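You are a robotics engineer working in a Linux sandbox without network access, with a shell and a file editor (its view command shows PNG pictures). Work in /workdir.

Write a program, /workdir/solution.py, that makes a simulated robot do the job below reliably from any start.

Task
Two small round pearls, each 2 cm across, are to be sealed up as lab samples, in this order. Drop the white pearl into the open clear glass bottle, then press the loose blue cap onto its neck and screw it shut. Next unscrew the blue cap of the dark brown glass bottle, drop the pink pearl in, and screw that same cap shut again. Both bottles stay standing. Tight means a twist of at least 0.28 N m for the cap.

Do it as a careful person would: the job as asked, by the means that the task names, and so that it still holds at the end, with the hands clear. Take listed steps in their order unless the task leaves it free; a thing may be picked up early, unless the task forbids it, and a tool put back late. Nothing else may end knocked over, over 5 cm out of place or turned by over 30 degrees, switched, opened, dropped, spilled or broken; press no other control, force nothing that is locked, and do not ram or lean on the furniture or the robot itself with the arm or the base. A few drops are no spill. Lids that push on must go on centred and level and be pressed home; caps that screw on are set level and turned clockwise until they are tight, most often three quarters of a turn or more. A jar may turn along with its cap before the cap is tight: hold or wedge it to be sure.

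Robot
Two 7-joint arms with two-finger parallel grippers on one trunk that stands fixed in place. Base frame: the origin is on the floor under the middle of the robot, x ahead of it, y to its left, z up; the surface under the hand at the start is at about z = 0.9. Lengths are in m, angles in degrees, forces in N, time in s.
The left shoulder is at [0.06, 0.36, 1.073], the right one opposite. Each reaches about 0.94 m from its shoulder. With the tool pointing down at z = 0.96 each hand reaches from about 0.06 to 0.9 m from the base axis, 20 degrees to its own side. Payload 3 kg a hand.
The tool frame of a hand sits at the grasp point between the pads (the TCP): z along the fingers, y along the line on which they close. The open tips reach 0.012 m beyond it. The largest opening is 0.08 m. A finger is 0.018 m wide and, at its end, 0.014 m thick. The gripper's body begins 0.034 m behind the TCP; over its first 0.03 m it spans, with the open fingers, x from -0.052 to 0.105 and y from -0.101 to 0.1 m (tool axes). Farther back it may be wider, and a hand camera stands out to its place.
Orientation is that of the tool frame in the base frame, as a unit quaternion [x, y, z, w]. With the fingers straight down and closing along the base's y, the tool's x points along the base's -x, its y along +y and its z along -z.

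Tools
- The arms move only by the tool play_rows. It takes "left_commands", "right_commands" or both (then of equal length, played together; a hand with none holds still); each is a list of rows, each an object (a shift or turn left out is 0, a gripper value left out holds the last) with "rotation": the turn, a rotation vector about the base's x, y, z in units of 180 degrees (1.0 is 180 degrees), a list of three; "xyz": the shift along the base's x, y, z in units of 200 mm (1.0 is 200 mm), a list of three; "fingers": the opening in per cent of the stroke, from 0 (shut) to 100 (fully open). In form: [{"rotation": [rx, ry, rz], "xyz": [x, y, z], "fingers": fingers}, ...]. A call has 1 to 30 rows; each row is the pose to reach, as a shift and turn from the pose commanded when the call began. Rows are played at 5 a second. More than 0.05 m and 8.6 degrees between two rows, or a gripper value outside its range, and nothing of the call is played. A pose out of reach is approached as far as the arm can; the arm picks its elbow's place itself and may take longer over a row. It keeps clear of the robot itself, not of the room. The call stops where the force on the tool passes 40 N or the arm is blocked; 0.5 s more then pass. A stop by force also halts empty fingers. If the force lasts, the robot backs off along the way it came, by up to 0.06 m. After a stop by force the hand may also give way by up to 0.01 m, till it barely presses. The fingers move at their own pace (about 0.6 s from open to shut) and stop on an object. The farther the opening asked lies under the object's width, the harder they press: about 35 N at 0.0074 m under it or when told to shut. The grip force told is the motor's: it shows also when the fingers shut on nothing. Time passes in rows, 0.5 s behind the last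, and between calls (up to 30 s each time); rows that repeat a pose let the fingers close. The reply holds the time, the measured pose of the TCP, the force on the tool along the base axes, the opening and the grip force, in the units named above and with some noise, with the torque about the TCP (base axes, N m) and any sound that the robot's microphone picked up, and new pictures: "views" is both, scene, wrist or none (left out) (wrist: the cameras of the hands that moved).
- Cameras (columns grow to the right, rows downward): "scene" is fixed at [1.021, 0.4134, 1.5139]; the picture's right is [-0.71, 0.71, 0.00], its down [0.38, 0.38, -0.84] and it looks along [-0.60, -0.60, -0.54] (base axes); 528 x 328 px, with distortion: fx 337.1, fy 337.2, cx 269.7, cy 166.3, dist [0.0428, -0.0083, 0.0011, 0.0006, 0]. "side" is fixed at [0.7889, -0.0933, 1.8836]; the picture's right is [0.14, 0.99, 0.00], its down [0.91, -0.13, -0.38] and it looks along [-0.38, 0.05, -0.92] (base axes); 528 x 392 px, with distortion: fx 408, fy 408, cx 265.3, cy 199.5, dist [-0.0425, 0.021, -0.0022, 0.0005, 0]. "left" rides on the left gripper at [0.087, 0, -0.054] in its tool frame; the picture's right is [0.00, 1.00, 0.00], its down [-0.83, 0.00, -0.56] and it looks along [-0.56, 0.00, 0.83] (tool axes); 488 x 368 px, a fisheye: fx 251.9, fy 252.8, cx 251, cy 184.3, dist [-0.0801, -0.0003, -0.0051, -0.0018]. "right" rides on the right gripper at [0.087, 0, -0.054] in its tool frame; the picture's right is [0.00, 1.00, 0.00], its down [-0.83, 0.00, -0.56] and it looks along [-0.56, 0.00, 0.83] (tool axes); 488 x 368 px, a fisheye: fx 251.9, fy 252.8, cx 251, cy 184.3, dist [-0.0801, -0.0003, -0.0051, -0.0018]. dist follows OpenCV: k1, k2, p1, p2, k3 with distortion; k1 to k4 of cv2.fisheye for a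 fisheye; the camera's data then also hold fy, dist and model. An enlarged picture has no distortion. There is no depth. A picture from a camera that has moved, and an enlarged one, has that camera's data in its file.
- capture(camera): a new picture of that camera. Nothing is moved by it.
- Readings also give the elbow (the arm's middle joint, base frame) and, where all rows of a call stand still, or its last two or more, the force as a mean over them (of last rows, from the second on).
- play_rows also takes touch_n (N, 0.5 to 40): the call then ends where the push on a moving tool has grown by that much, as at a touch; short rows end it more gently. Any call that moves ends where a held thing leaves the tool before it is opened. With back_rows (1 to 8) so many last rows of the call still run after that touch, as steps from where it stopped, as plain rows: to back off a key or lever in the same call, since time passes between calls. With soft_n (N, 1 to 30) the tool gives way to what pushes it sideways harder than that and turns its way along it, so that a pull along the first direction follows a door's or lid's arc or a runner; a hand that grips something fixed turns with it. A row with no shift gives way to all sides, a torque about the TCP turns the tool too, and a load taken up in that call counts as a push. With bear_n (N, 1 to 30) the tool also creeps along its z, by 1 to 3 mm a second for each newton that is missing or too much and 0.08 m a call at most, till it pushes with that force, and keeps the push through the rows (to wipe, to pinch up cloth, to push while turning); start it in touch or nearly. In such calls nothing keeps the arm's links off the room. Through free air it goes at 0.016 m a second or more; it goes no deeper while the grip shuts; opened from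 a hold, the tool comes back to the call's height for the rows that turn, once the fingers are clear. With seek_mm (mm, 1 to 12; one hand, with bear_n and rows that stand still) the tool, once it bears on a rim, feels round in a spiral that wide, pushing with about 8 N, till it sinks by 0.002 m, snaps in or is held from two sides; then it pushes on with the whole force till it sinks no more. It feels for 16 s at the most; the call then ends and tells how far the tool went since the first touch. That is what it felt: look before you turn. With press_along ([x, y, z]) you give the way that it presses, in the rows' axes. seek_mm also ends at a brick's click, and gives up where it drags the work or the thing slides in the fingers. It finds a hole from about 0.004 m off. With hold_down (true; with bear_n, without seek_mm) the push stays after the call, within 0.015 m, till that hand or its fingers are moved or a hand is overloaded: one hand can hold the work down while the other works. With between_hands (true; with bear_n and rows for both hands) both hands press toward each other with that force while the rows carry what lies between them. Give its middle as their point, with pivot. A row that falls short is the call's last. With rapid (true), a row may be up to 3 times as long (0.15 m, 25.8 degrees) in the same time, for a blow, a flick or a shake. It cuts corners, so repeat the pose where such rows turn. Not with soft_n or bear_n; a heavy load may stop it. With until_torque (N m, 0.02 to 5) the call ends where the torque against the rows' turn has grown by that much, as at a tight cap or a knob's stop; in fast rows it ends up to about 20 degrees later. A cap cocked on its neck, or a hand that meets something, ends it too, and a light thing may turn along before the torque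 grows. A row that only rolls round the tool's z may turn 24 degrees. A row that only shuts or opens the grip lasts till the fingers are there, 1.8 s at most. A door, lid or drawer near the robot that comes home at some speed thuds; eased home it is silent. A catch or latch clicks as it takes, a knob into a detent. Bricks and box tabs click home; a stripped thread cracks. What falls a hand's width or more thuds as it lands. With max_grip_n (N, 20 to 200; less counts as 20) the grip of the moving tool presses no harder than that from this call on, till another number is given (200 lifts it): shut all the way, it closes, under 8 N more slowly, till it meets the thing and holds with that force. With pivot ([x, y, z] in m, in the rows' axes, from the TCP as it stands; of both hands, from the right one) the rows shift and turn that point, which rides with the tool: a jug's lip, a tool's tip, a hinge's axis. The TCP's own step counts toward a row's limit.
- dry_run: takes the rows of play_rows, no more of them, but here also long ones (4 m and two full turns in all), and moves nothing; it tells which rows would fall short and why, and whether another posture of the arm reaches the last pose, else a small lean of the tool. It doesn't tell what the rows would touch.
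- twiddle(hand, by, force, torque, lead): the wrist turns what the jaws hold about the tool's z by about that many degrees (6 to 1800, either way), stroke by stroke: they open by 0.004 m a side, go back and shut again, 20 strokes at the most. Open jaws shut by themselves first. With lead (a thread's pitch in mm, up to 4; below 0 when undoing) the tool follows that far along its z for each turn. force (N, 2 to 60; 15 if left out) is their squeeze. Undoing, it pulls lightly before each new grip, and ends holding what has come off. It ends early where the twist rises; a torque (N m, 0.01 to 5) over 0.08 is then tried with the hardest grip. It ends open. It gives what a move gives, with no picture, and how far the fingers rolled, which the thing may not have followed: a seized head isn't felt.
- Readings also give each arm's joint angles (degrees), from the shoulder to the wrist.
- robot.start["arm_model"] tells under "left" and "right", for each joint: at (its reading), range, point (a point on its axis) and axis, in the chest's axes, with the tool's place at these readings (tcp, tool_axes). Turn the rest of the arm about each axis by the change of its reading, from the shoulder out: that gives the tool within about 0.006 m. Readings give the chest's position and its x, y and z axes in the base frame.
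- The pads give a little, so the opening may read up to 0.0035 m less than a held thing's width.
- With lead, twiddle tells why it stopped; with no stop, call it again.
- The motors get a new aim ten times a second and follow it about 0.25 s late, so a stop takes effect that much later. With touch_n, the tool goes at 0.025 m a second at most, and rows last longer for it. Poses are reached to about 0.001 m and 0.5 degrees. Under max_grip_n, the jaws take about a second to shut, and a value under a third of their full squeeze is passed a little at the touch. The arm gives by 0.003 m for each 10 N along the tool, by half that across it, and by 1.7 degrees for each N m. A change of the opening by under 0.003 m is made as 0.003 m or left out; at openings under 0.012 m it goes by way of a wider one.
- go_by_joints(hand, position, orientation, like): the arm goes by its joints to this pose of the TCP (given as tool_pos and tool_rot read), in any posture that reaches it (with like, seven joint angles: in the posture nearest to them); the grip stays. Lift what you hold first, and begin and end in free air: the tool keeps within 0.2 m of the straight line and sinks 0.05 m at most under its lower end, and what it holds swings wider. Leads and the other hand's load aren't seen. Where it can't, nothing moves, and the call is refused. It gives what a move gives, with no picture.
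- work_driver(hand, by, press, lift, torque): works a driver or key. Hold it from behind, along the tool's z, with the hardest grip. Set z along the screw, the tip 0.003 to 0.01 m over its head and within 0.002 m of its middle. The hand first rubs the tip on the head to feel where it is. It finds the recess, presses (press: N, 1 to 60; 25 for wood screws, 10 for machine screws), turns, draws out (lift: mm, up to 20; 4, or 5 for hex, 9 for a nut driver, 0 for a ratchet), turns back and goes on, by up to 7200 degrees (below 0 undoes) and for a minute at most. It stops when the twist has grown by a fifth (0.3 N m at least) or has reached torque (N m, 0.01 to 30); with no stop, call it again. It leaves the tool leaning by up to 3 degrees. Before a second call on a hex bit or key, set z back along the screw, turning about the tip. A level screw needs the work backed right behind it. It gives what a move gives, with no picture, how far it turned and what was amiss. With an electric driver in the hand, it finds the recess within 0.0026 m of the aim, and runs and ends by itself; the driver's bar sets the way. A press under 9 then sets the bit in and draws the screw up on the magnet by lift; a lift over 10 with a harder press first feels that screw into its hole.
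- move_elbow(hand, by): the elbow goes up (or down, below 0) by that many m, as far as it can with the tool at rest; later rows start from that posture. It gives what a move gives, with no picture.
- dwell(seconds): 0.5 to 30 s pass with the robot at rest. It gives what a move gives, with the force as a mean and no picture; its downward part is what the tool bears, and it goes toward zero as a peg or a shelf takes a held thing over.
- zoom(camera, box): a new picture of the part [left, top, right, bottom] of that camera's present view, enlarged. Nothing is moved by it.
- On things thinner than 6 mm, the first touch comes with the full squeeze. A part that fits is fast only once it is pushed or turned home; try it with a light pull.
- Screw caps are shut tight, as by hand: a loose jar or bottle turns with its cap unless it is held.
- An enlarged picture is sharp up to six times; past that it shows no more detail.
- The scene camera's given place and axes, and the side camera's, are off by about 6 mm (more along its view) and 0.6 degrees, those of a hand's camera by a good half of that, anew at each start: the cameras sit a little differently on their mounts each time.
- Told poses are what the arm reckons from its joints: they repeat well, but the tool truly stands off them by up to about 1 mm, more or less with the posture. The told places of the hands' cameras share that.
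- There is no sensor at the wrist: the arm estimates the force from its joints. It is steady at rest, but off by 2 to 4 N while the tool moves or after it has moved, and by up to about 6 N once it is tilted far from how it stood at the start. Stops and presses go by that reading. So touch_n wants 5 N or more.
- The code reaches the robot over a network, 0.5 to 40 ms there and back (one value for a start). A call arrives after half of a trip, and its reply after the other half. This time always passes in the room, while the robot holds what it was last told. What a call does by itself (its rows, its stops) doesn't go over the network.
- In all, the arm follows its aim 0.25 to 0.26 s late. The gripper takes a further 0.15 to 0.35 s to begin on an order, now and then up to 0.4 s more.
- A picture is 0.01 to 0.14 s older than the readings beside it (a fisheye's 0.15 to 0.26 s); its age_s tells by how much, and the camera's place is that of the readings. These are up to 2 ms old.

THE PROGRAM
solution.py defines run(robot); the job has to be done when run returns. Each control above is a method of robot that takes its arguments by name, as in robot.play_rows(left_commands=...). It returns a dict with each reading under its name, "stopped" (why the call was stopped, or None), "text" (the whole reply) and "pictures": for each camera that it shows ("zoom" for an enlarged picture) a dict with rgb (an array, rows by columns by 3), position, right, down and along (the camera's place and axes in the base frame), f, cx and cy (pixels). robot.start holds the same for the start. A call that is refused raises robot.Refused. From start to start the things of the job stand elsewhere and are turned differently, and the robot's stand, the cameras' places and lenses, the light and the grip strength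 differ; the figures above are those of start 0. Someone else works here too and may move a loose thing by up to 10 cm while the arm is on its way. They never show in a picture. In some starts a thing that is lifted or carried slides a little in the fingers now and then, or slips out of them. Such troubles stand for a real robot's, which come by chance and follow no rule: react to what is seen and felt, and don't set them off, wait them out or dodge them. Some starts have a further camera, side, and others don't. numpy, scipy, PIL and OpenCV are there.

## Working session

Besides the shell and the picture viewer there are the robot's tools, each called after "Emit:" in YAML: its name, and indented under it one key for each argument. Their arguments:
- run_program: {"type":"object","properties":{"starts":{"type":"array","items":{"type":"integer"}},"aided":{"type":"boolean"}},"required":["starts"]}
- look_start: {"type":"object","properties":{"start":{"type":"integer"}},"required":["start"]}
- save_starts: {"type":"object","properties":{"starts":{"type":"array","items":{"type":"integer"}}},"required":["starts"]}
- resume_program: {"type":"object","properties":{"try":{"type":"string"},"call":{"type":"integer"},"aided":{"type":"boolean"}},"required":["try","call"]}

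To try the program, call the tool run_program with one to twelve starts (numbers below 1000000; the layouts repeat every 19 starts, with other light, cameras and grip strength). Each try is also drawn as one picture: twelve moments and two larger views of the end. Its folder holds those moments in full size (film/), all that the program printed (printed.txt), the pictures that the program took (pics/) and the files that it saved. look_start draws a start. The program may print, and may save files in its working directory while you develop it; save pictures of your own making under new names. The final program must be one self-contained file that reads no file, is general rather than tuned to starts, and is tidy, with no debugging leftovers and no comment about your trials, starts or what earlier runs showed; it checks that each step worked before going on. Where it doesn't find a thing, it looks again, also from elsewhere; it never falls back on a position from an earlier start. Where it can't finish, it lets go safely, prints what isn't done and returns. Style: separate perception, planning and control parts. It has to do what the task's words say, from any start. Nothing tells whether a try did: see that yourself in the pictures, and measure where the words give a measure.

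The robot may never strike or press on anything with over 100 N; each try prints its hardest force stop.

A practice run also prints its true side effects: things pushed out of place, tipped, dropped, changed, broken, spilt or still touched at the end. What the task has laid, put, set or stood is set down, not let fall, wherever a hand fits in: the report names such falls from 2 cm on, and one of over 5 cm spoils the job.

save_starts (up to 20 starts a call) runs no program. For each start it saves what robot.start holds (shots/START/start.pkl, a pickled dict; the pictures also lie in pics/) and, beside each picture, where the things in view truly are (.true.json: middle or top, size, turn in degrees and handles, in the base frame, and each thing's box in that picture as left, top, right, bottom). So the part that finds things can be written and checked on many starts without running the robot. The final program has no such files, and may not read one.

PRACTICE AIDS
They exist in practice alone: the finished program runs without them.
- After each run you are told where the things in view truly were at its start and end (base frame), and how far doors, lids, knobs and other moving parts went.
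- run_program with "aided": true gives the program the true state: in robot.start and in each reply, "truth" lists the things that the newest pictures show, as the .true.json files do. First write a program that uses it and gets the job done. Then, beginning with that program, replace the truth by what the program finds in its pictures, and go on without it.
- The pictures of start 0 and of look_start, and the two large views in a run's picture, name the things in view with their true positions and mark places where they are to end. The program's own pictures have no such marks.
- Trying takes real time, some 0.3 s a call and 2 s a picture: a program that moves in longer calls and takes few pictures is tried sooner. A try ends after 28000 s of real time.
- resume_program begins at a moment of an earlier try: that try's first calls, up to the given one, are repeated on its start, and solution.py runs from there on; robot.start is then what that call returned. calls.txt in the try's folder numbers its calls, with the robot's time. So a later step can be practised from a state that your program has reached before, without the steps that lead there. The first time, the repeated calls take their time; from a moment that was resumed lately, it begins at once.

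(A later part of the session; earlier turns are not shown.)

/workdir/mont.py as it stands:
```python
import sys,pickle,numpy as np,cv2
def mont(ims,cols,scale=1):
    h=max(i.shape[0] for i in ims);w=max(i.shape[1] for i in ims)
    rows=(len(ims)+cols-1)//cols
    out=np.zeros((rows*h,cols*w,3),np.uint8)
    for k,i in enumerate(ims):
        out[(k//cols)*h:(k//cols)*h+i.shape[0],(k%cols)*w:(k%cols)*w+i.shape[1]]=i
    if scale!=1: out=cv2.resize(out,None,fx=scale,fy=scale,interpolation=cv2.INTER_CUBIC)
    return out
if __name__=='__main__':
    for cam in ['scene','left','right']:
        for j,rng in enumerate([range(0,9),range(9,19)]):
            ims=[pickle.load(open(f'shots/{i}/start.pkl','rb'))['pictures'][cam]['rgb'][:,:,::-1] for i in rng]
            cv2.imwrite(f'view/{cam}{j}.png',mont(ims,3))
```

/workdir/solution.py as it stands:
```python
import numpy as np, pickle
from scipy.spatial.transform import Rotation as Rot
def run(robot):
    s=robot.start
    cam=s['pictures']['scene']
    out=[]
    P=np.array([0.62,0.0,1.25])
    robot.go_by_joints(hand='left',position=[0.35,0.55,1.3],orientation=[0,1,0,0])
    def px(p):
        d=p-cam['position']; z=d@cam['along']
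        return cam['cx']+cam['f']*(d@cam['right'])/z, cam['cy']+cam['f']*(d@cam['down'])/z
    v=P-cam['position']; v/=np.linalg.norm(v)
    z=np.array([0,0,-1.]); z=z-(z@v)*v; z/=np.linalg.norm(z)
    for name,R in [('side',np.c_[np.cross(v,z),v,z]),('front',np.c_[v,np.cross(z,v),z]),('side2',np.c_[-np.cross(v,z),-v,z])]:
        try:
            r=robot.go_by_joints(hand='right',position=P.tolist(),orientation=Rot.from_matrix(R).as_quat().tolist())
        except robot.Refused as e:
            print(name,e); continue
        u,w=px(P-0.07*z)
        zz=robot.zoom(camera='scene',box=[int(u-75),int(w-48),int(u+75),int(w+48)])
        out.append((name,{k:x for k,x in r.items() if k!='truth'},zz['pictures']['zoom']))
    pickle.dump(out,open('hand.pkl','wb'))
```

Emit:
run_program:
  starts: [9]

```text
start 9: the program ran to its end; ended at 11 s after 7 calls; force stops 0; side effects: none; picture: runs/003_start9/film.png
truly, at the start (base frame, m): coin pearl middle [0.517, 0.021, 0.906], turned -145.0 degrees; lab bottle top [0.619, -0.084, 0.905], turned -71.0 degrees; lab bottle middle [0.619, -0.084, 0.968], turned -71.0 degrees; lab bottle middle [0.751, 0.224, 0.968], turned 125.0 degrees; coin pearl middle [0.789, 0.517, 0.906], turned 74.0 degrees; lab bottle top [0.751, 0.224, 0.905], turned 125.0 degrees; cap middle [0.751, 0.224, 1.029], turned 125.0 degrees
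truly, at the end (base frame, m): coin pearl middle [0.517, 0.021, 0.906], turned -145.0 degrees; lab bottle top [0.619, -0.084, 0.905], turned -71.0 degrees; lab bottle middle [0.619, -0.084, 0.968], turned -71.0 degrees; lab bottle middle [0.751, 0.224, 0.968], turned 125.0 degrees; coin pearl middle [0.789, 0.517, 0.906], turned 74.0 degrees; lab bottle top [0.751, 0.224, 0.905], turned 125.0 degrees; cap middle [0.751, 0.224, 1.029], turned 125.0 degrees; cap middle [0.71, -0.17, 0.913], turned 90.0 degrees; resin pendant middle [0.84, -0.14, 0.902], turned 90.0 degrees
```

```bash
cd /workdir; ls runs/003_start9; cat > grid.py <<'E'
import pickle,numpy as np,cv2
from scipy.spatial.transform import Rotation as Rot
from mont import mont
ims=[]
for name,r,z in pickle.load(open('runs/003_start9/hand.pkl','rb')):
    R=Rot.from_quat(r['right_tool_rot']).as_matrix(); P=np.array(r['right_tool_pos'])
    ax=0 if name!='front' else 1
    a=np.arange(-0.13,0.13,0.0005); b=np.arange(-0.30,0.03,0.0005)
    A,B=np.meshgrid(a,b)
    W=P+A[...,None]*R[:,ax]+B[...,None]*R[:,2]
    d=W-z['position']; zz=d@z['along']
    im=cv2.remap(z['rgb'][:,:,::-1].copy(),(z['cx']+z['f']*(d@z['right'])/zz).astype('f4'),(z['cy']+z['f']*(d@z['down'])/zz).astype('f4'),cv2.INTER_CUBIC)
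    for v in np.arange(-0.12,0.121,0.02):
        x=int(round((v+0.13)/0.0005)); cv2.line(im,(x,0),(x,im.shape[0]),(0,0,255) if abs(v)<1e-6 else (0,200,0),1); cv2.putText(im,'%d'%round(v*1000),(x+1,10),0,0.35,(0,255,255))
    for v in np.arange(-0.28,0.021,0.02):
        x=int(round((v+0.30)/0.0005)); cv2.line(im,(0,x),(im.shape[1],x),(0,0,255) if abs(v)<1e-6 else (0,200,0),1); cv2.putText(im,'%d'%round(v*1000),(0,x-1),0,0.35,(0,255,255))
    ims.append(im)
cv2.imwrite('view/a.png',mont(ims,3))
E
python3 grid.py
```

```text
calls.txt
film
film.png
hand.pkl
pics
printed.txt
solution.py
```

View /workdir/view/a.png

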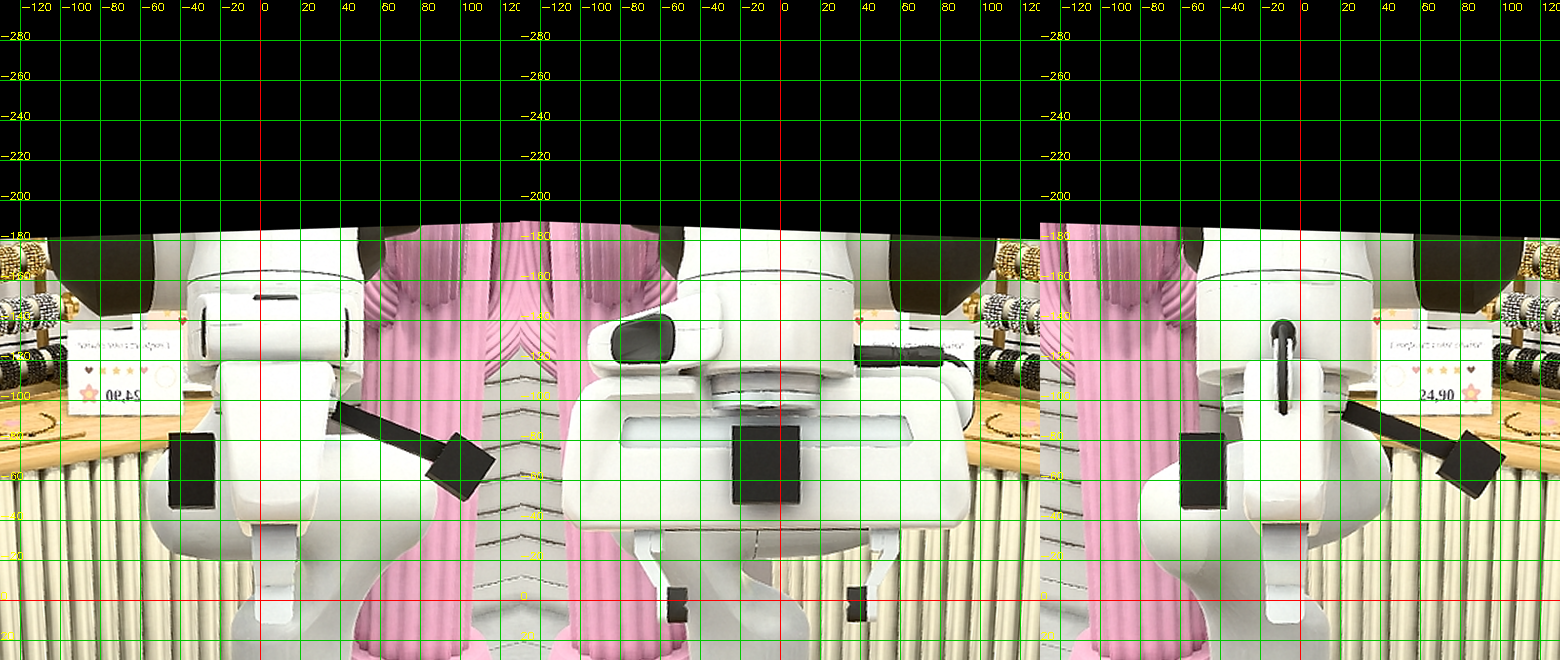

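```bash
mkdir -p /workdir/dev; cd /workdir/dev; cat > kin.py <<'E'
import numpy as np
from scipy.spatial.transform import Rotation

UP = np.array([0.0, 0.0, 1.0])

def unit(v):
    v = np.asarray(v, float)
    return v / np.linalg.norm(v, axis=-1, keepdims=True)

def turn(axis, degrees):
    x, y, z = axis
    k = np.array([[0, -z, y], [z, 0, -x], [-y, x, 0]])
    a = np.radians(degrees)[..., None, None]
    return np.eye(3) + np.sin(a) * k + (1 - np.cos(a)) * (k @ k)

def apply(rot, v):
    return np.einsum("...ij,...j->...i", rot, v)

def angle_about(axis, a, b):
    sine = np.cross(a, b) @ axis
    cosine = (a * b).sum(-1) - (a @ axis) * (b @ axis)
    return np.degrees(np.arctan2(sine, cosine))

def two_turns(outer, inner, a, b):
    """Angles (about outer, about inner), both branches stacked, that take a to b; NaN where there are none."""
    a, b = np.broadcast_arrays(unit(a), unit(b))
    cos = outer @ inner
    normal = np.cross(outer, inner)
    alpha = (b @ outer - cos * (a @ inner)) / (1 - cos ** 2)
    beta = (a @ inner - cos * (b @ outer)) / (1 - cos ** 2)
    rest = (1 - alpha ** 2 - beta ** 2 - 2 * alpha * beta * cos) / (normal @ normal)
    gamma = np.sqrt(np.where(rest >= 0, rest, np.nan))
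    flat = alpha[:, None] * outer + beta[:, None] * inner
    between = np.concatenate([flat + gamma[:, None] * normal, flat - gamma[:, None] * normal])
    return angle_about(outer, between, np.tile(b, (2, 1))), angle_about(inner, np.tile(a, (2, 1)), between)

def chain(a, b, radius, step=0.03):
    n = int(np.ceil(np.linalg.norm(np.subtract(b, a)) / step)) + 1
    return np.c_[np.linspace(a, b, n), np.full(n, radius)]

class Arm:
    def __init__(self, start, hand):
        m = start["arm_model"][hand]
        axes, origin = np.array(start["chest axes"], float), np.array(start["chest position"], float)
        self.at = np.array(m["at"], float)
        self.low, self.high = np.array(m["range"], float).T
        self.point = origin + np.array(m["point"]) @ axes
        self.axis = unit(np.array(m["axis"]) @ axes)
        self.tcp = origin + np.array(m["tcp"]) @ axes
        self.rot = Rotation.from_matrix((np.array(m["tool_axes"]) @ axes).T).as_matrix()
        self.shoulder = self.point[0]
        self._shape()

    def _shape(self):
        s, knee, e, w = self.point[[0, 2, 3, 4]]
        fore = self.axis[4] * np.sign(self.axis[4] @ (w - e))
        side, z = self.axis[5], self.rot[:, 2]
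        parts = [
            (0, chain(s - 0.07 * self.axis[1], s + 0.07 * self.axis[1], 0.06, 0.05)),
            (2, chain(s, s + 0.75 * (knee - s), 0.06, 0.05)),
            (2, chain(s + 0.75 * (knee - s), e, 0.065, 0.05)),
            (3, chain(e - 0.055 * self.axis[3], e + 0.055 * self.axis[3], 0.06, 0.04)),
            (3, chain(e, w - 0.3 * fore, 0.065, 0.04)),
            (4, chain(w - 0.3 * fore, w - 0.22 * fore, 0.058, 0.04)),
            (4, chain(w - 0.2 * fore + 0.03 * side, w - 0.1 * fore + 0.08 * side, 0.045)),
            (4, chain(w - 0.1 * fore + 0.085 * side, w + 0.085 * side, 0.042)),
            (4, chain(w + 0.075 * side, w + 0.04 * side, 0.058)),
            (5, chain(w + 0.02 * side, w - 0.005 * side, 0.055)),
            (5, chain(w, self.tcp - 0.21 * z, 0.05)),
            (5, chain(self.tcp - 0.25 * z, self.tcp - 0.14 * z, 0.047, 0.025)),
        ]
        self.link = np.concatenate([np.full(len(p), k) for k, p in parts])
        self.balls = np.vstack([p for _, p in parts])

    def links(self, q):
        q = np.atleast_2d(q)
        rot, shift = np.tile(np.eye(3), (len(q), 1, 1)), np.zeros((len(q), 3))
        rots, shifts = [], []
        for k in range(7):
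            step = turn(self.axis[k], q[:, k] - self.at[k])
            shift = shift + apply(rot, self.point[k] - step @ self.point[k])
            rot = rot @ step
            rots.append(rot)
            shifts.append(shift)
        return np.stack(rots, 1), np.stack(shifts, 1)

    def tool(self, q):
        rots, shifts = self.links(q)
        return rots[:, 6] @ self.tcp + shifts[:, 6], rots[:, 6] @ self.rot

    def body(self, q):
        rots, shifts = self.links(q)
        return apply(rots[:, self.link], self.balls[:, :3]) + shifts[:, self.link]

    def slack(self, q):
        return np.minimum(q - self.low, self.high - q).min(-1)

    def postures(self, pos, rot, step=2.0):
        s, e, w, f = self.point[[0, 3, 4, 6]]
        a = self.axis
        d7 = np.arange(self.low[6], self.high[6], step) - self.at[6]
        whole = rot @ self.rot.T
        r6 = whole @ turn(a[6], -d7)
        wrist = pos + whole @ (f - self.tcp) + r6 @ (w - f)
        upper, lower = np.linalg.norm(s - e), np.linalg.norm(w - e)
        cos = (upper ** 2 + lower ** 2 - ((wrist - s) ** 2).sum(1)) / (2 * upper * lower)
        near = np.abs(cos) < 1
        d7, r6, wrist = d7[near], r6[near], wrist[near]
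        folded = angle_about(a[3], w - e, s - e)
        d4 = folded - np.degrees(np.arccos(cos[near]))
        r4 = turn(a[3], d4)
        seen_from_forearm = apply(r4.transpose(0, 2, 1), s - e) + e - w
        d5, d6 = two_turns(a[4], a[5], apply(r6.transpose(0, 2, 1), s - wrist), seen_from_forearm)
        r3 = np.tile(r6, (2, 1, 1)) @ (np.tile(r4, (2, 1, 1)) @ turn(a[4], d5) @ turn(a[5], d6)).transpose(0, 2, 1)
        d1, d2 = two_turns(a[0], a[1], a[2], r3 @ a[2])
        rest = (turn(a[0], d1) @ turn(a[1], d2)).transpose(0, 2, 1) @ np.tile(r3, (2, 1, 1))
        d3 = angle_about(a[2], a[1], rest @ a[1])
        q = self.at + np.c_[d1, d2, d3, np.tile(d4, 4), np.tile(d5, 2), np.tile(d6, 2), np.tile(d7, 4)]
        q = (q - self.low) % 360 + self.low
        return q[self.slack(q) > 0]
E
cat > t1.py <<'E'
import pickle,time,sys,cv2
sys.path.insert(0,'..')
from kin import *
from mont import mont
s=pickle.load(open('../shots/4/start.pkl','rb'))
for h in ['left','right']:
    A=Arm(s,h)
    R=Rotation.from_quat([0,1,0,0]).as_matrix()
    t=time.time();q=A.postures(np.array([0.64,-0.17,1.05]),R);print(time.time()-t,len(q))
    p,r=A.tool(q);print(np.abs(p-[0.64,-0.17,1.05]).max(),np.abs(r-R).max())
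print(A.tool([84.7, 37.5, -83.1, 100.7, 38.4, 77.2, -6.5]))
print(q[np.argmin(np.abs(q-[20.5, 11.7, -2.6, 106.5, 0.6, 61.8, 17.6]).sum(1))])
ims=[]
for i,c in [(0,'side'),(11,'scene'),(5,'side'),(7,'scene')]:
    s=pickle.load(open(f'../shots/{i}/start.pkl','rb')); cam=s['pictures'][c]
    im=cv2.resize(cam['rgb'][:,:,::-1].copy(),None,fx=1.5,fy=1.5)
    for h in ['left','right']:
        A=Arm(s,h); B=A.body(A.at)[0]
        d=B-cam['position']; P=np.c_[d@cam['right'],d@cam['down'],d@cam['along']]
        uv=cv2.projectPoints(P,np.zeros(3),np.zeros(3),np.array([[cam['f'],0,cam['cx']],[0,cam['fy'],cam['cy']],[0,0,1]]),cam['dist'])[0][:,0]
        for (u,v),z,r,k in zip(uv,P[:,2],A.balls[:,3],A.link):
            if z>0.1 and abs(u)<2000 and abs(v)<2000: cv2.circle(im,(int(u*1.5),int(v*1.5)),int(1.5*cam['f']*r/z),[(255,0,0),0,(0,200,0),(255,0,255),(0,0,255),(255,128,0)][k],1)
    ims.append(im)
cv2.imwrite('../view/a.png',mont(ims,2))
E
python3 t1.py
```

```text
0.000701904296875 0Traceback (most recent call last):
  File "/workdir/dev/t1.py", line 10, in <module>
    p,r=A.tool(q);print(np.abs(p-[0.64,-0.17,1.05]).max(),np.abs(r-R).max())
                        ~~~~~~~~~~~~~~~~~~~~~~~~~~~~~~~^^
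    return umr_maximum(a, axis, None, out, keepdims, initial, where)
ValueError: zero-size array to reduction operation maximum which has no identity
```

View /workdir/view/a.png

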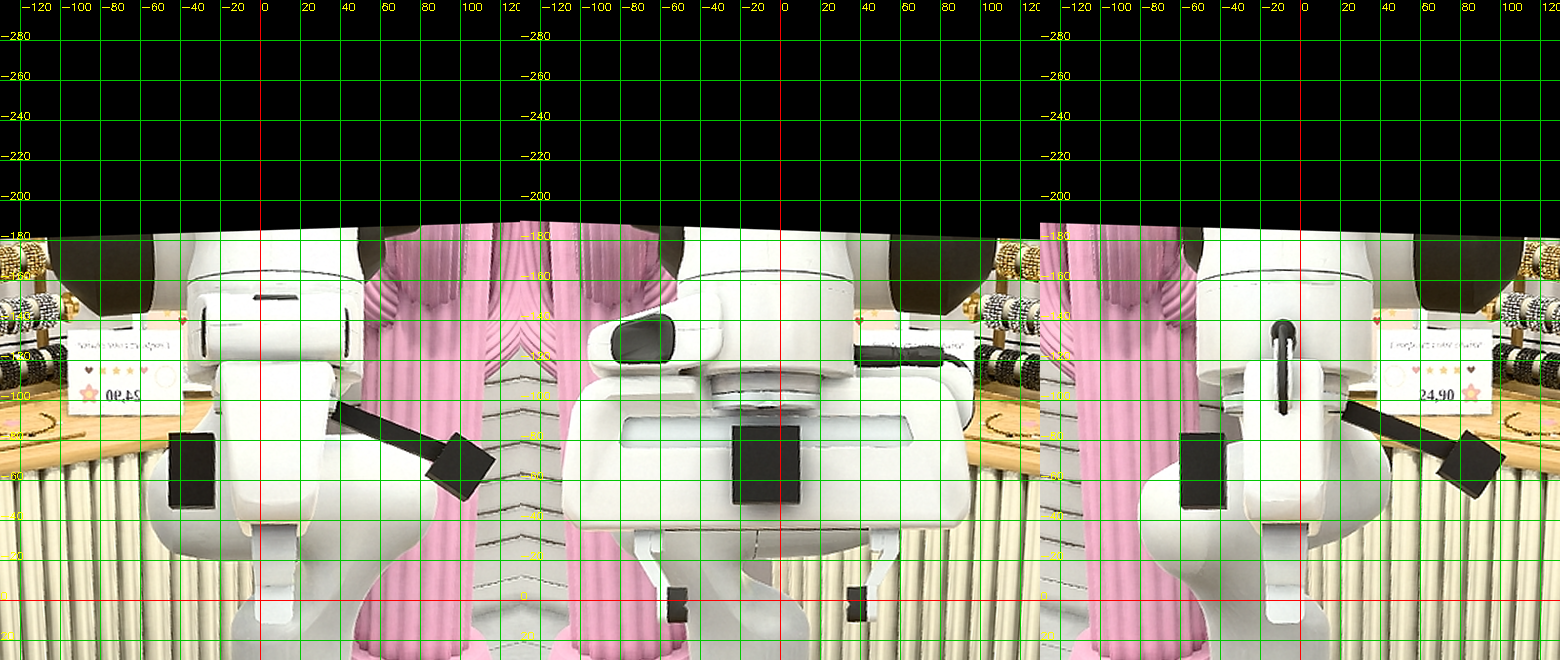

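```bash
cd /workdir/dev; sed -i 's/d4 = folded - np.degrees/d4 = folded - np.sign(folded) * np.degrees/' kin.py; sed -i 's/\[0.64,-0.17,1.05\]/[0.64,0.17 if h=="left" else -0.17,1.05]/g' t1.py; python3 t1.py
```

```text
0.001382589340209961 80
7.714166108752085e-05 9.193716033255685e-16
0.0010309219360351562 80
7.809600033292785e-05 1.0885628741782189e-15
(array([[ 0.64018531, -0.17035434,  1.08995263]]), array([[[-9.99996247e-01, -6.64666280e-04,  2.65790701e-03],
        [-6.59947993e-04,  9.99998206e-01,  1.77567220e-03],
        [-2.65908247e-03,  1.77391146e-03, -9.99994891e-01]]]))
[ 24.89474191  11.78516223  -7.25770696 106.49088187   1.67710846
  61.82407265  17.        ]
```

View /workdir/view/a.png

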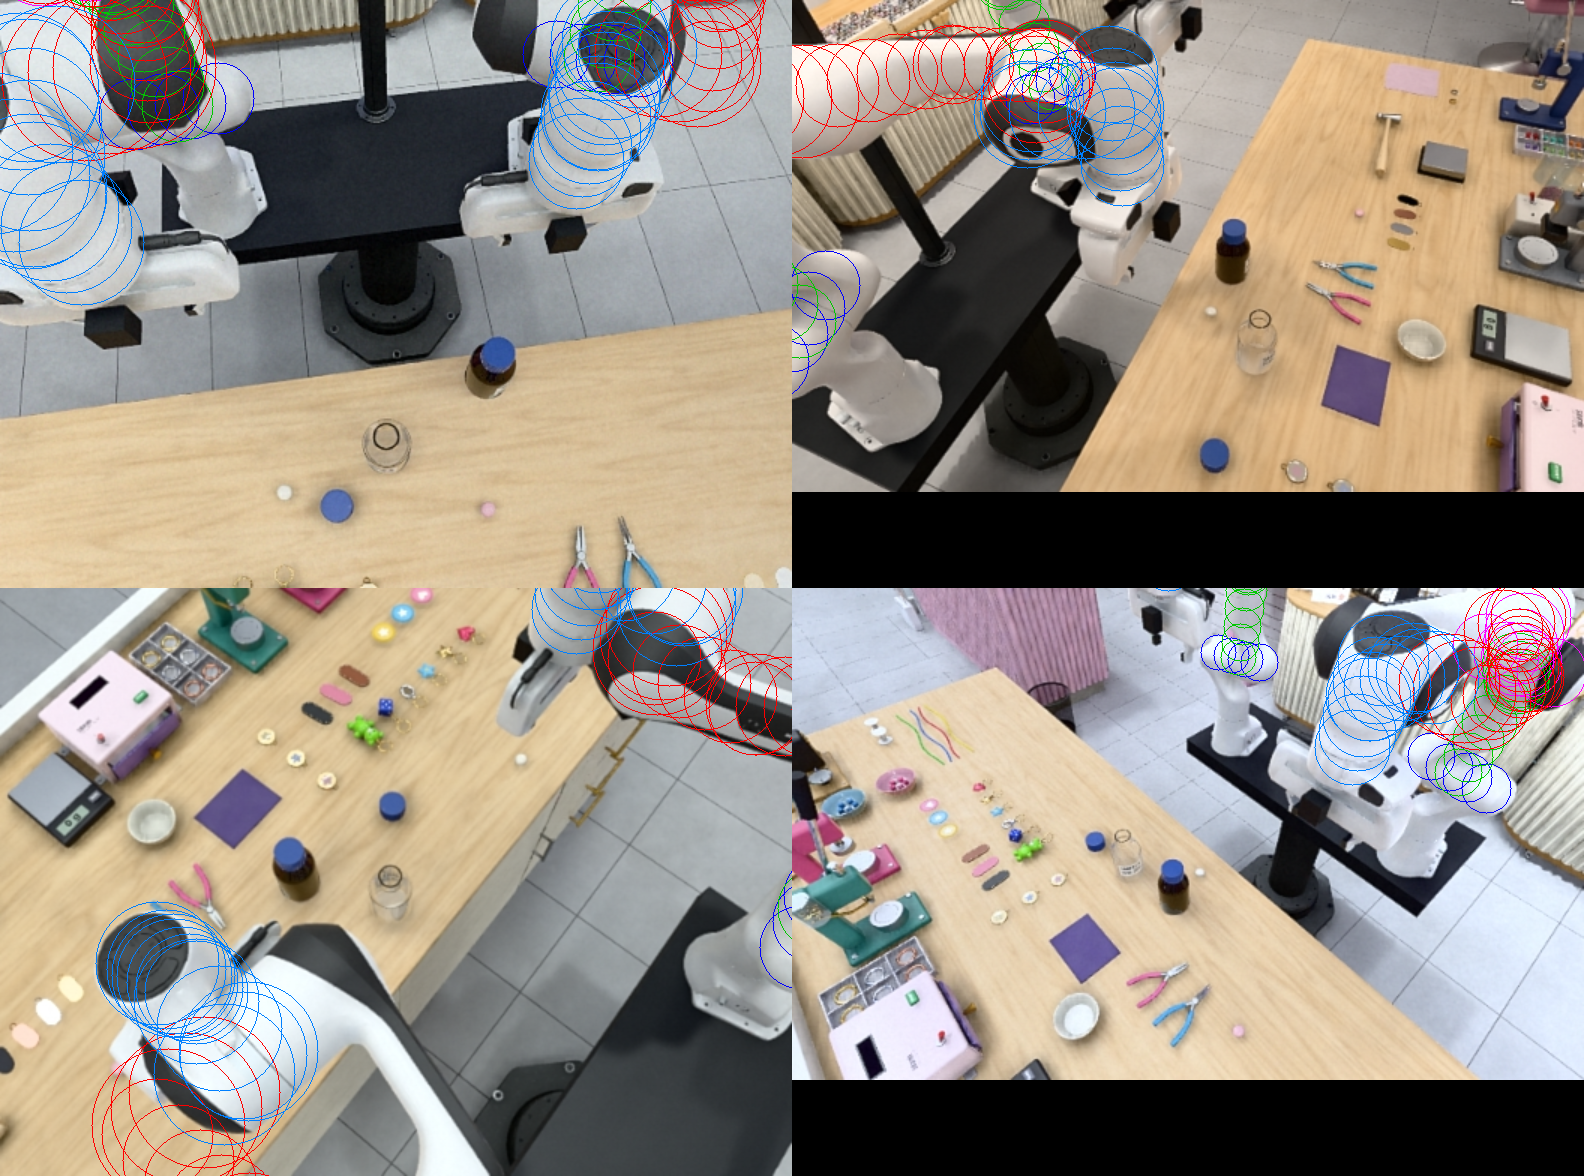

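```bash
cd /workdir/dev; sed -i 's/side, z = self.axis\[5\], self.rot/side, z = self.axis[5] * np.sign(self.axis[0] @ UP), self.rot/' kin.py
cat > layouts.py <<'E'
import json,glob,numpy as np
CAPY={0:-0.17,1:-0.27,5:-0.17,7:-0.12,9:-0.17,12:-0.12,16:-0.12,17:-0.22,18:-0.22}
def layout(i):
    seen={}
    for f in glob.glob(f'/workdir/shots/{i}/pics/*.true.json'):
        for t in json.load(open(f))['things']:
            if 'centre' in t: seen[(t['name'],tuple(t['centre']))]=t
    L={}
    caps=[k[1] for k in seen if k[0]=='cap']
    L['brown']=np.array([c for c in caps if c[2]>1][0][:2])
    lo=[c for c in caps if c[2]<1]
    L['cap']=np.array(lo[0][:2]) if lo else None
    L['clear']=np.array([k[1] for k in seen if k[0]=='lab bottle' and np.linalg.norm(np.array(k[1][:2])-L['brown'])>0.01][0][:2])
    p=sorted([k[1] for k in seen if k[0]=='coin pearl'],key=lambda c:c[1])
    L['white']=np.array(p[0][:2]);L['pink']=np.array(p[1][:2])
    return L
E
cat > t2.py <<'E'
import pickle
from kin import *
from layouts import layout
s=pickle.load(open('../shots/4/start.pkl','rb'))
A={h:Arm(s,h) for h in ['left','right']}
def box(x,y,z,step=0.012):
    g=[np.linspace(a,b,int(np.ceil((b-a)/step))+1) for a,b in (x,y,z)]
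    P=np.stack(np.meshgrid(*g),-1).reshape(-1,3)
    return P
H=np.vstack([box((-.022,.022),(-.103,.103),(-.07,-.035)),box((-.034,.034),(-.103,.103),(-.14,-.07)),box((-.052,-.02),(-.017,.017),(-.086,-.045)),box((.076,.111),(-.013,.013),(-.084,-.05)),box((-.01,.01),(-.06,.06),(-.035,.012))])
def holdpose(c,az,pitch,h=0.957):
    a=np.radians(az);p=np.radians(pitch)
    f=np.array([np.cos(a),np.sin(a),0]);z=f*np.cos(p)-UP*np.sin(p);x=f*np.sin(p)+UP*np.cos(p)
    return np.r_[c,h]-0.007*f,np.c_[x,np.cross(z,x),z]
def ok(arm,c,o,az,pitch):
    best=None
    p,R=holdpose(c,az,pitch)
    for back in (0,0.03,0.06):
        P=p+H@R.T-back*R[:,2]
        if (np.linalg.norm(P[:,:2]-o,axis=1)-0.035).min()<0.01: return 'o'
    q=arm.postures(p,R)
    q=q[arm.slack(q)>4]
    if not len(q): return '.'
    B=arm.body(q);r=arm.balls[:,3]
    dz=B[...,2]-0.9;dx=np.maximum(0.47-B[...,0],0)
    tab=(np.hypot(np.maximum(dz,0),dx)-r).min(1)
    bo=(np.hypot(np.maximum(np.linalg.norm(B[...,:2]-o,axis=-1)-0.035,0),np.maximum(B[...,2]-1.042,0))-r).min(1)
    g=(tab>0.012)&(bo>0.015)
    if not g.any(): return 't'
    return str(min(9,int(arm.slack(q[g]).max()/5)))
if __name__=='__main__':
  az=np.arange(-130,131,5)
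  print(' '*34+''.join('|' if a==0 else ('+' if a%45==0 else ' ') for a in az))
  for i in range(19):
    L=layout(i)
    for b,o in (('clear','brown'),('brown','clear')):
        for h,w in (('left','right'),('right','left')):
            down=Rotation.from_quat([0,1,0,0]).as_matrix()
            reach=np.linalg.norm(L[b]-A[w].shoulder[:2])
            print('%2d %s %s %5s w=%.2f '%(i,b,'%5.2f %5.2f'%tuple(L[b]),h,reach)+''.join(ok(A[h],L[b],L[o],a,8) for a in az))
E
python3 t2.py
```

```text
                                          +        +        |        +        +        
 0 clear  0.64 -0.08  left w=0.64 78999ooooooooooooooooooo79999999999987t..............
 0 clear  0.64 -0.08 right w=0.73 .....ooooooooooooooooooo98542.....1357999999999999999
 0 brown  0.55  0.09  left w=0.66 9999999988777776420....135677777889999999oooooooooooo
 0 brown  0.55  0.09 right w=0.55 ............678999999999999997531....1246oooooooooooo
 1 clear  0.66  0.09  left w=0.75 899oooooooooooooooooooooooooooooooooooo999875........
 1 clear  0.66  0.09 right w=0.66 ...oooooooooooooooooooooooooooooooooooo89999999998875
 1 brown  0.54  0.15  left w=0.70 ooo99998877666665421....135666666788999oooooooooooooo
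 1 brown  0.54  0.15 right w=0.53 ooo...........46789999999999996420....1oooooooooooooo
 2 clear  0.58 -0.21  left w=0.55 oooooooooooooooo...1368999999988764..................
 2 clear  0.58 -0.21 right w=0.78 oooooooooooooooo88776777542.....135677777889999999999
 2 brown  0.61 -0.01  left w=0.65 99999999999998642.....135799999999oooooooooooooooooo.
 2 brown  0.61 -0.01 right w=0.66 .........5789999999999999996431...oooooooooooooooooot
 3 clear  0.57 -0.32  left w=0.51 ..567889998852....368999987654.......................
 3 clear  0.57 -0.32 right w=0.85 9999999999998876655666532....124566556677899999999999
 3 brown  0.62  0.35  left w=0.91 899999999999998877777531.....245777778899999999999998
 3 brown  0.62  0.35 right w=0.57 ...........................tt667766201467776654......
 4 clear  0.57  0.09  left w=0.68 ooootttttoooo776421....13468888899999999999998875....
 4 clear  0.57  0.09 right w=0.58 oooo.....oooo6889999999999998642.....1357999999999999
 4 brown  0.62  0.34  left w=0.90 999999999999998777776431....1246777oooootttttooootttt
 4 brown  0.62  0.34 right w=0.56 ..........................466777t35oooootttttoooo....
 5 clear  0.60 -0.03  left w=0.63 oooooooo999997531.....246899999999999998764..........
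 5 clear  0.60 -0.03 right w=0.66 oooooooo57899999999999999986420....135699999999999999
 5 brown  0.75  0.04  left w=0.79 ...578999999999974oooooooooooooooooooooooooo.........
 5 brown  0.75  0.04 right w=0.76 ................ttoooooooooooooooooooooooooo98776....
 6 clear  0.53 -0.07  left w=0.56 oooooooo99996431....12468999999999999998865......oooo
 6 clear  0.53 -0.07 right w=0.64 oooooooo99999999999988777776421....13467777788999oooo
 6 brown  0.68 -0.04  left w=0.70 2678999999999ooooooooooooooooooooooooooooooo.........
 6 brown  0.68 -0.04 right w=0.74 ..........t67ooooooooooooooooooooooooooooooo999999876
 7 clear  0.74 -0.05  left w=0.75 ooooooooooooooooooooooooooo9999998ttt................
 7 clear  0.74 -0.05 right w=0.80 ooooooooooooooooooooooooooo42.....2479999999999876...
 7 brown  0.72  0.10  left w=0.80 .4678999999999998531....024799ooooooooooooooooooooooo
 7 brown  0.72  0.10 right w=0.71 .................ttt8999999985ooooooooooooooooooooooo
 8 clear  0.66 -0.05  left w=0.68 6789tooooooooooooooo..1368999999999988tt.............
 8 clear  0.66 -0.05 right w=0.73 .....ooooooooooooooo9999997431....1347999999999999987
 8 brown  0.57  0.19  left w=0.75 999999999887766776420....1356776677899999oooooooooooo
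 8 brown  0.57  0.19 right w=0.54 .................57899999999998531....135oooooooooooo
 9 clear  0.62 -0.08  left w=0.62 89tttt99999997420....135899999999999876t.............
 9 clear  0.62 -0.08 right w=0.71 ......46789999999999999998642.....1357999999999999999
 9 brown  0.75  0.22  left w=0.90 ...5789999999999998531....024699999999tttt8tt........
 9 brown  0.75  0.22 right w=0.70 ........................ttt777764t.146tttt664........
10 clear  0.55 -0.16  left w=0.52 999999999997531....1357999999999999875...............
10 clear  0.55 -0.16 right w=0.71 78899999999999999877666666431....13466666677899999999
10 brown  0.57  0.27  left w=0.81 9999999999877665666532.....24566656677899999999999999
10 brown  0.57  0.27 right w=0.51 .....................67799999998631....25799999998764
11 clear  0.71 -0.07  left w=0.71 ..367toooooooooooooooooo7999999999ttt................
11 clear  0.71 -0.07 right w=0.78 ......oooooooooooooooooo98531....0246999999999999875.
11 brown  0.60  0.11  left w=0.72 9999999999998887532.....235788899999999999ooooooooooo
11 brown  0.60  0.11 right w=0.60 ..............578999999999999642.....23689ooooooooooo
12 clear  0.55 -0.23  left w=0.51 89999999999742.....2479999999998865..................
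12 clear  0.55 -0.23 right w=0.76 9999999999999988766555665420....235665556677899999999
12 brown  0.61  0.14  left w=0.75 99999999999988886531....02468888899999999999998764...
12 brown  0.61  0.14 right w=0.59 ................57899999999998531....1358999999999987
13 clear  0.55 -0.30  left w=0.49 ttttttttt99641....2589999998765......................
13 clear  0.55 -0.30 right w=0.82 ttttttttt99987766555555431....13455555566788999999999
13 brown  0.62 -0.02  left w=0.66 99999999999998642.....1357999999999999tttt...........
13 brown  0.62 -0.02 right w=0.68 .........578999999999999998642.....134tttttttttt99999
14 clear  0.54 -0.09  left w=0.55 999ttttttttt6420....135799999999999999876............
14 clear  0.54 -0.09 right w=0.66 ..tttttttttt999999988777776531.....245777777899999999
14 brown  0.54  0.22  left w=0.75 999999998776555555431....1245555556678899ttttttttt457
14 brown  0.54  0.22 right w=0.50 ..................6789999999999742.....24tttttttttt98
15 clear  0.54  0.06  left w=0.63 oooooooooooooooooooooo124677778899999999999998875....
15 clear  0.54  0.06 right w=0.57 oooooooooooooooooooooo9999998642.....1357999999999999
15 brown  0.58  0.19  left w=0.76 999999999887767776421....oooooooooooooooooooooooooooo
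15 brown  0.58  0.19 right w=0.54 .................46889999oooooooooooooooooooooooooooo
16 clear  0.62  0.06  left w=0.70 9999999999999986421....1346999999oooooooooooooooooooo
16 clear  0.62  0.06 right w=0.64 .............6789999999999997421.oooooooooooooooooooo
16 brown  0.69 -0.05  left w=0.70 oooooooooooooooooooooooooooooooo99988tt..............
16 brown  0.69 -0.05 right w=0.75 oooooooooooooooooooooooooooooooo..1357999999999999876
17 clear  0.58 -0.26  left w=0.53 267799999998530...035899999997762....................
17 clear  0.58 -0.26 right w=0.81 899999999999998877666665420....2356666677889999999999
17 brown  0.57  0.21  left w=0.77 999999999887766666531....0245666667789999999999999987
17 brown  0.57  0.21 right w=0.54 ..................5778999999998631....135899999999987
18 clear  0.74 -0.03  left w=0.76 ..ooooooooooooooooooooooooooooooo88ttt...............
18 clear  0.74 -0.03 right w=0.79 ..ooooooooooooooooooooooooooooooo.2469999999999876...
18 brown  0.64  0.08  left w=0.72 9999999999999997531.....24689999999999ooooooooooooooo
18 brown  0.64  0.08 right w=0.64 ..............678999999999997531....13ooooooooooooooo
```

```bash
cd /workdir/dev; cat > explib.py <<'E'
import pickle
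DOWN = np.diag([-1.0, 1.0, -1.0])
def down(yaw): return turn(UP, yaw) @ DOWN
def holdpose(c,az,pitch,h=0.957,back=0.007):
    a=np.radians(az);p=np.radians(pitch)
    f=np.array([np.cos(a),np.sin(a),0]);z=f*np.cos(p)-UP*np.sin(p);x=f*np.sin(p)+UP*np.cos(p)
    return np.r_[c[:2],h]-back*f,np.c_[x,np.cross(z,x),z]
class X:
    def __init__(s,robot):
        s.r=robot; s.last=dict(robot.start); s.log=[]
        s.A={h:Arm(robot.start,h) for h in ('left','right')} if 'arm_model' in robot.start else None
    def pose(s,h): return np.array(s.last[h+'_tool_pos']),Rotation.from_quat(s.last[h+'_tool_rot']).as_matrix()
    def note(s,tag,r,hs):
        s.last.update(r)
        extra={k:v for k,v in r.items() if k not in('text','pictures','truth','time_s') and not k.startswith(('left_','right_','chest')) and v is not None}
        for h in hs:
            R=s.pose(h)[1]
            print(tag,h[0],r['time_s'],r[h+'_tool_pos'],'yaw %.1f'%np.degrees(np.arctan2(-R[0,1],R[1,1])),'F',r[h+'_wrist_force'],'T',r[h+'_ft_torque'],'w',r[h+'_width'],'g',r[h+'_grasp_force'],'q',np.round(r[h+'_joint angles']).astype(int).tolist(),extra); extra=''
        return r
    def joints(s,h,p,R,like=None):
        kw={} if like is None else {'like':[float(v) for v in like]}
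        return s.note('joints',s.r.go_by_joints(hand=h,position=[float(v) for v in p],orientation=Rotation.from_matrix(R).as_quat().tolist(),**kw),[h])
    def move(s,h,p=None,R=None,step=0.04,ang=8,fingers=None,hold=0,both=False,**kw):
        p0,R0=s.pose(h)
        d=np.zeros(3) if p is None else np.array(p)-p0
        rv=np.zeros(3) if R is None else np.degrees(Rotation.from_matrix(R@R0.T).as_rotvec())
        return s.by(h,d,rv,step,ang,fingers,hold,both,**kw)
    def by(s,h,d=(0,0,0),rv=(0,0,0),step=0.04,ang=8,fingers=None,hold=0,both=False,**kw):
        d=np.array(d,float);rv=np.array(rv,float)
        n=int(max(1,np.ceil(np.linalg.norm(d)/step),np.ceil(np.linalg.norm(rv)/ang)))
        rows=[{'xyz':(d*k/n/0.2).tolist(),'rotation':(rv*k/n/180).tolist()} for k in list(range(1,n+1))+[n]*hold]
        if fingers is not None:
            for r in rows: r['fingers']=fingers/0.08*100
        return s.note('rows',s.r.play_rows(**{h+'_commands':rows},**kw),['left','right'] if both else [h])
    def grip(s,h,w,**kw): return s.by(h,fingers=w,hold=2,**kw)
    def zoomat(s,c,p,half=60):
        pic=s.r.capture(camera=c)['pictures'][c]
        d=np.array(p)-pic['position'];P=np.array([[[d@pic['right'],d@pic['down'],d@pic['along']]]])
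        import cv2
        K=np.array([[pic['f'],0,pic['cx']],[0,pic['fy'],pic['cy']],[0,0,1]])
        if pic['model']=='fisheye': u,v=cv2.fisheye.projectPoints(P,np.zeros(3),np.zeros(3),K,pic['dist'])[0].ravel()
        else: u,v=cv2.projectPoints(P,np.zeros(3),np.zeros(3),K,pic['dist'])[0].ravel()
        H,W=pic['rgb'].shape[:2]
        r=s.r.zoom(camera=c,box=[int(max(0,u-half)),int(max(0,v-half)),int(min(W,u+half)),int(min(H,v+half))])
        for t in r.get('truth',[]):
            if t['name'] in('cap','lab bottle','coin pearl') and 'centre' in t: print('   truth',t['name'],t['centre'],t['yaw'],t['tilt'])
        return r['pictures']['zoom']
E
cat > e1.py <<'E'
def run(robot):
    x=X(robot)
    W=np.array([0.61,-0.231]);C=np.array([0.545,-0.161]);K=np.array([0.71,-0.17])
    R=down(-45)
    x.move('right',np.r_[W,1.10],R,fingers=0.04)
    x.move('right',np.r_[W,0.96],R)
    x.zoomat('right',np.r_[W,0.906],40)
    x.move('right',np.r_[W,0.914],R,step=0.015)
    x.grip('right',0,max_grip_n=20)
    x.move('right',np.r_[W,1.08],R,step=0.03)
    x.move('right',np.r_[C,1.08],R,step=0.03)
    x.zoomat('right',np.r_[C,1.05],80)
    x.move('right',np.r_[C,1.051],R,step=0.015)
    x.grip('right',0.03)
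    x.move('right',np.r_[C,1.10],R,step=0.03,fingers=0.07)
    x.zoomat('right',np.r_[C,0.97],80)
    R=down(0)
    x.move('right',np.r_[K,1.10],R)
    x.move('right',np.r_[K,0.96],R)
    x.zoomat('right',np.r_[K,0.92],60)
    x.move('right',np.r_[K,0.917],R,step=0.015)
    x.grip('right',0,max_grip_n=40)
    x.move('right',np.r_[K,1.15],R,step=0.03)
    x.move('right',[0.6,-0.35,1.2],R)
    az=-75
    p,Rh=holdpose(C,az,8)
    A=x.A['left']
    q=A.postures(p,Rh); B=A.body(q); low=(B[...,2]-A.balls[:,3]).min(1)
    score=np.minimum(A.slack(q),30)+np.minimum(low-0.9,0.04)*500-np.abs(q-A.at).sum(1)*0.02
    q0=q[np.argmax(score)]; print('hold posture',q0.round(),low[np.argmax(score)])
    pre=p-0.07*Rh[:,2]
    q=A.postures(pre+[0,0,0.22],Rh);q1=q[np.argmin(np.linalg.norm(q-q0,axis=1))]; print(q1.round())
    x.joints('left',pre+[0,0,0.22],Rh,q1)
    x.move('left',pre,Rh,step=0.03)
    x.zoomat('left',np.r_[C,1.0],110)
    x.move('left',p,Rh,step=0.01,touch_n=10)
    x.grip('left',0,max_grip_n=60)
    x.zoomat('left',np.r_[C,1.03],110)
    x.zoomat('scene',np.r_[C,1.0],50)
    R=down(az+180-180)
    x.move('right',np.r_[C,1.15],R)
    x.move('right',np.r_[C,1.07],R,step=0.02)
    x.zoomat('right',np.r_[C,1.05],80)
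    x.zoomat('scene',np.r_[C,1.0],50)
E
cat kin.py explib.py e1.py > ../solution.py
```

```text
(no output)
```

Emit:
run_program:
  starts: [10]
  aided: true

```text
start 10: the program ran to its end; ended at 36 s after 39 calls; force stops 3, the hardest at 63 N; side effects: lab bottle was pushed out of place; lab bottle is still touched; picture: runs/004_start10/film.png
truly, at the start (base frame, m): coin pearl middle [0.61, -0.231, 0.906], turned -158.0 degrees; lab bottle top [0.545, -0.161, 0.905], turned -90.0 degrees; lab bottle middle [0.545, -0.161, 0.968], turned -90.0 degrees; lab bottle middle [0.567, 0.27, 0.968], turned 93.0 degrees; coin pearl middle [0.868, 0.167, 0.906], turned -150.0 degrees; lab bottle top [0.567, 0.27, 0.905], turned 93.0 degrees; cap middle [0.567, 0.27, 1.029], turned 93.0 degrees; cap middle [0.71, -0.17, 0.913], turned 90.0 degrees
truly, at the end (base frame, m): coin pearl middle [0.61, -0.231, 0.906], turned -158.0 degrees; lab bottle top [0.526, -0.081, 1.065], turned -120.0 degrees; lab bottle middle [0.525, -0.077, 1.128], turned -120.0 degrees; lab bottle middle [0.567, 0.27, 0.968], turned 93.0 degrees; coin pearl middle [0.868, 0.167, 0.906], turned -150.0 degrees; lab bottle top [0.567, 0.27, 0.905], turned 93.0 degrees; cap middle [0.71, -0.17, 0.913], turned 90.0 degrees; resin pendant middle [0.84, -0.14, 0.902], turned 90.0 degrees; resin bear keyring middle [0.832, -0.26, 0.915], turned 83.0 degrees; dice keyring middle [0.826, -0.322, 0.909], turned 83.0 degrees; resin pendant middle [0.915, -0.14, 0.902], turned 90.0 degrees; swivel clasp middle [0.829, -0.384, 0.903], turned 84.0 degrees; leather fob middle [0.95, -0.24, 0.902], turned -175.0 degrees; flower charm middle [0.829, -0.446, 0.904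], turned 89.0 degrees; cap middle [0.567, 0.27, 1.029], turned 93.0 degrees; leather fob middle [0.95, -0.295, 0.902], turned -173.0 degrees
 0.913] 90.0 0
   truth cap [0.567, 0.27, 1.029] 93.0 0
rows l 30.5 [0.5432, -0.154, 0.9572] yaw 104.9 F [0.3, 0.7, 0.3] T [-0.08, 0.07, -0.07] w 0.08 g 0.0 q [9, 33, 34, 113, 129, 42, 16] {"left joints allow a turn about the tool's z of": [240.0, -190.0], 'stops so far': '2, the hardest at 63 N'}
rows l 32.2 [0.5433, -0.1539, 0.9571] yaw 105.3 F [-0.3, 0.5, 1.5] T [-0.11, 0.06, 0.07] w 0.0 g 20.4 q [9, 33, 34, 113, 130, 41, 16] {"left joints allow a turn about the tool's z of": [240.0, -190.0], 'stops so far': '2, the hardest at 63 N'}
   truth coin pearl [0.61, -0.231, 0.906] -158.0 0
   truth lab bottle [0.514, -0.351, 1.191] -45.0 4
   truth lab bottle [0.567, 0.27, 0.968] 93.0 0
   truth coin pearl [0.868, 0.167, 0.906] -150.0 0
   truth cap [0.71, -0.17, 0.913] 90.0 0
   truth cap [0.567, 0.27, 1.029] 93.0 0
   truth coin pearl [0.61, -0.231, 0.906] -158.0 0
   truth lab bottle [0.514, -0.351, 1.191] -45.0 4
   truth lab bottle [0.567, 0.27, 0.968] 93.0 0
   truth coin pearl [0.868, 0.167, 0.906] -150.0 0
   truth cap [0.71, -0.17, 0.913] 90.0 0
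   truth cap [0.567, 0.27, 1.029] 93.0 0
rows r 34.7 [0.5451, -0.1613, 1.1504] yaw -75.5 F [-0.2, 0.3, -2.6] T [-0.16, -0.15, 0.23] w 0.0 g 21.9 q [3, -7, 19, 114, 2, 72, 96] {"right joints allow a turn about the tool's z of": [20.0, -300.0], 'stops so far': '2, the hardest at 63 N'}
rows r 36.3 [0.5477, -0.1542, 1.1286] yaw -74.8 F [0.3, 2.0, 6.2] T [0.27, 0.09, 0.0] w 0.0 g 0.0 q [3, -7, 18, 118, 8, 67, 92] {'stopped': 'stopped in row 5 (right hand): the force on the tool passed its limit at 53 N (the readings are from after the stop); the commanded pose is now the measured one', "right joints allow a turn about the tool's z of": [20.0, -300.0], 'stops so far': '3, the hardest at 63 N', 'stopped in row 5 (right hand)': 'the force on the tool passed its limit at 53 N (the readings are from after the stop); the commanded pose is now the measured one'}
   truth coin pearl [0.61, -0.231, 0.906] -158.0 0
   truth lab bottle [0.525, -0.077, 1.128] -120.0 4
   truth lab bottle [0.567, 0.27, 0.968] 93.0 0
   truth coin pearl [0.868, 0.167, 0.906] -150.0 0
   truth cap [0.71, -0.17, 0.913] 90.0 0
   truth cap [0.567, 0.27, 1.029] 93.0 0
   truth coin pearl [0.61, -0.231, 0.906] -158.0 0
   truth lab bottle [0.525, -0.077, 1.128] -120.0 4
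   truth lab bottle [0.567, 0.27, 0.968] 93.0 0
   truth coin pearl [0.868, 0.167, 0.906] -150.0 0
   truth cap [0.71, -0.17, 0.913] 90.0 0
   truth cap [0.567, 0.27, 1.029] 93.0 0
```

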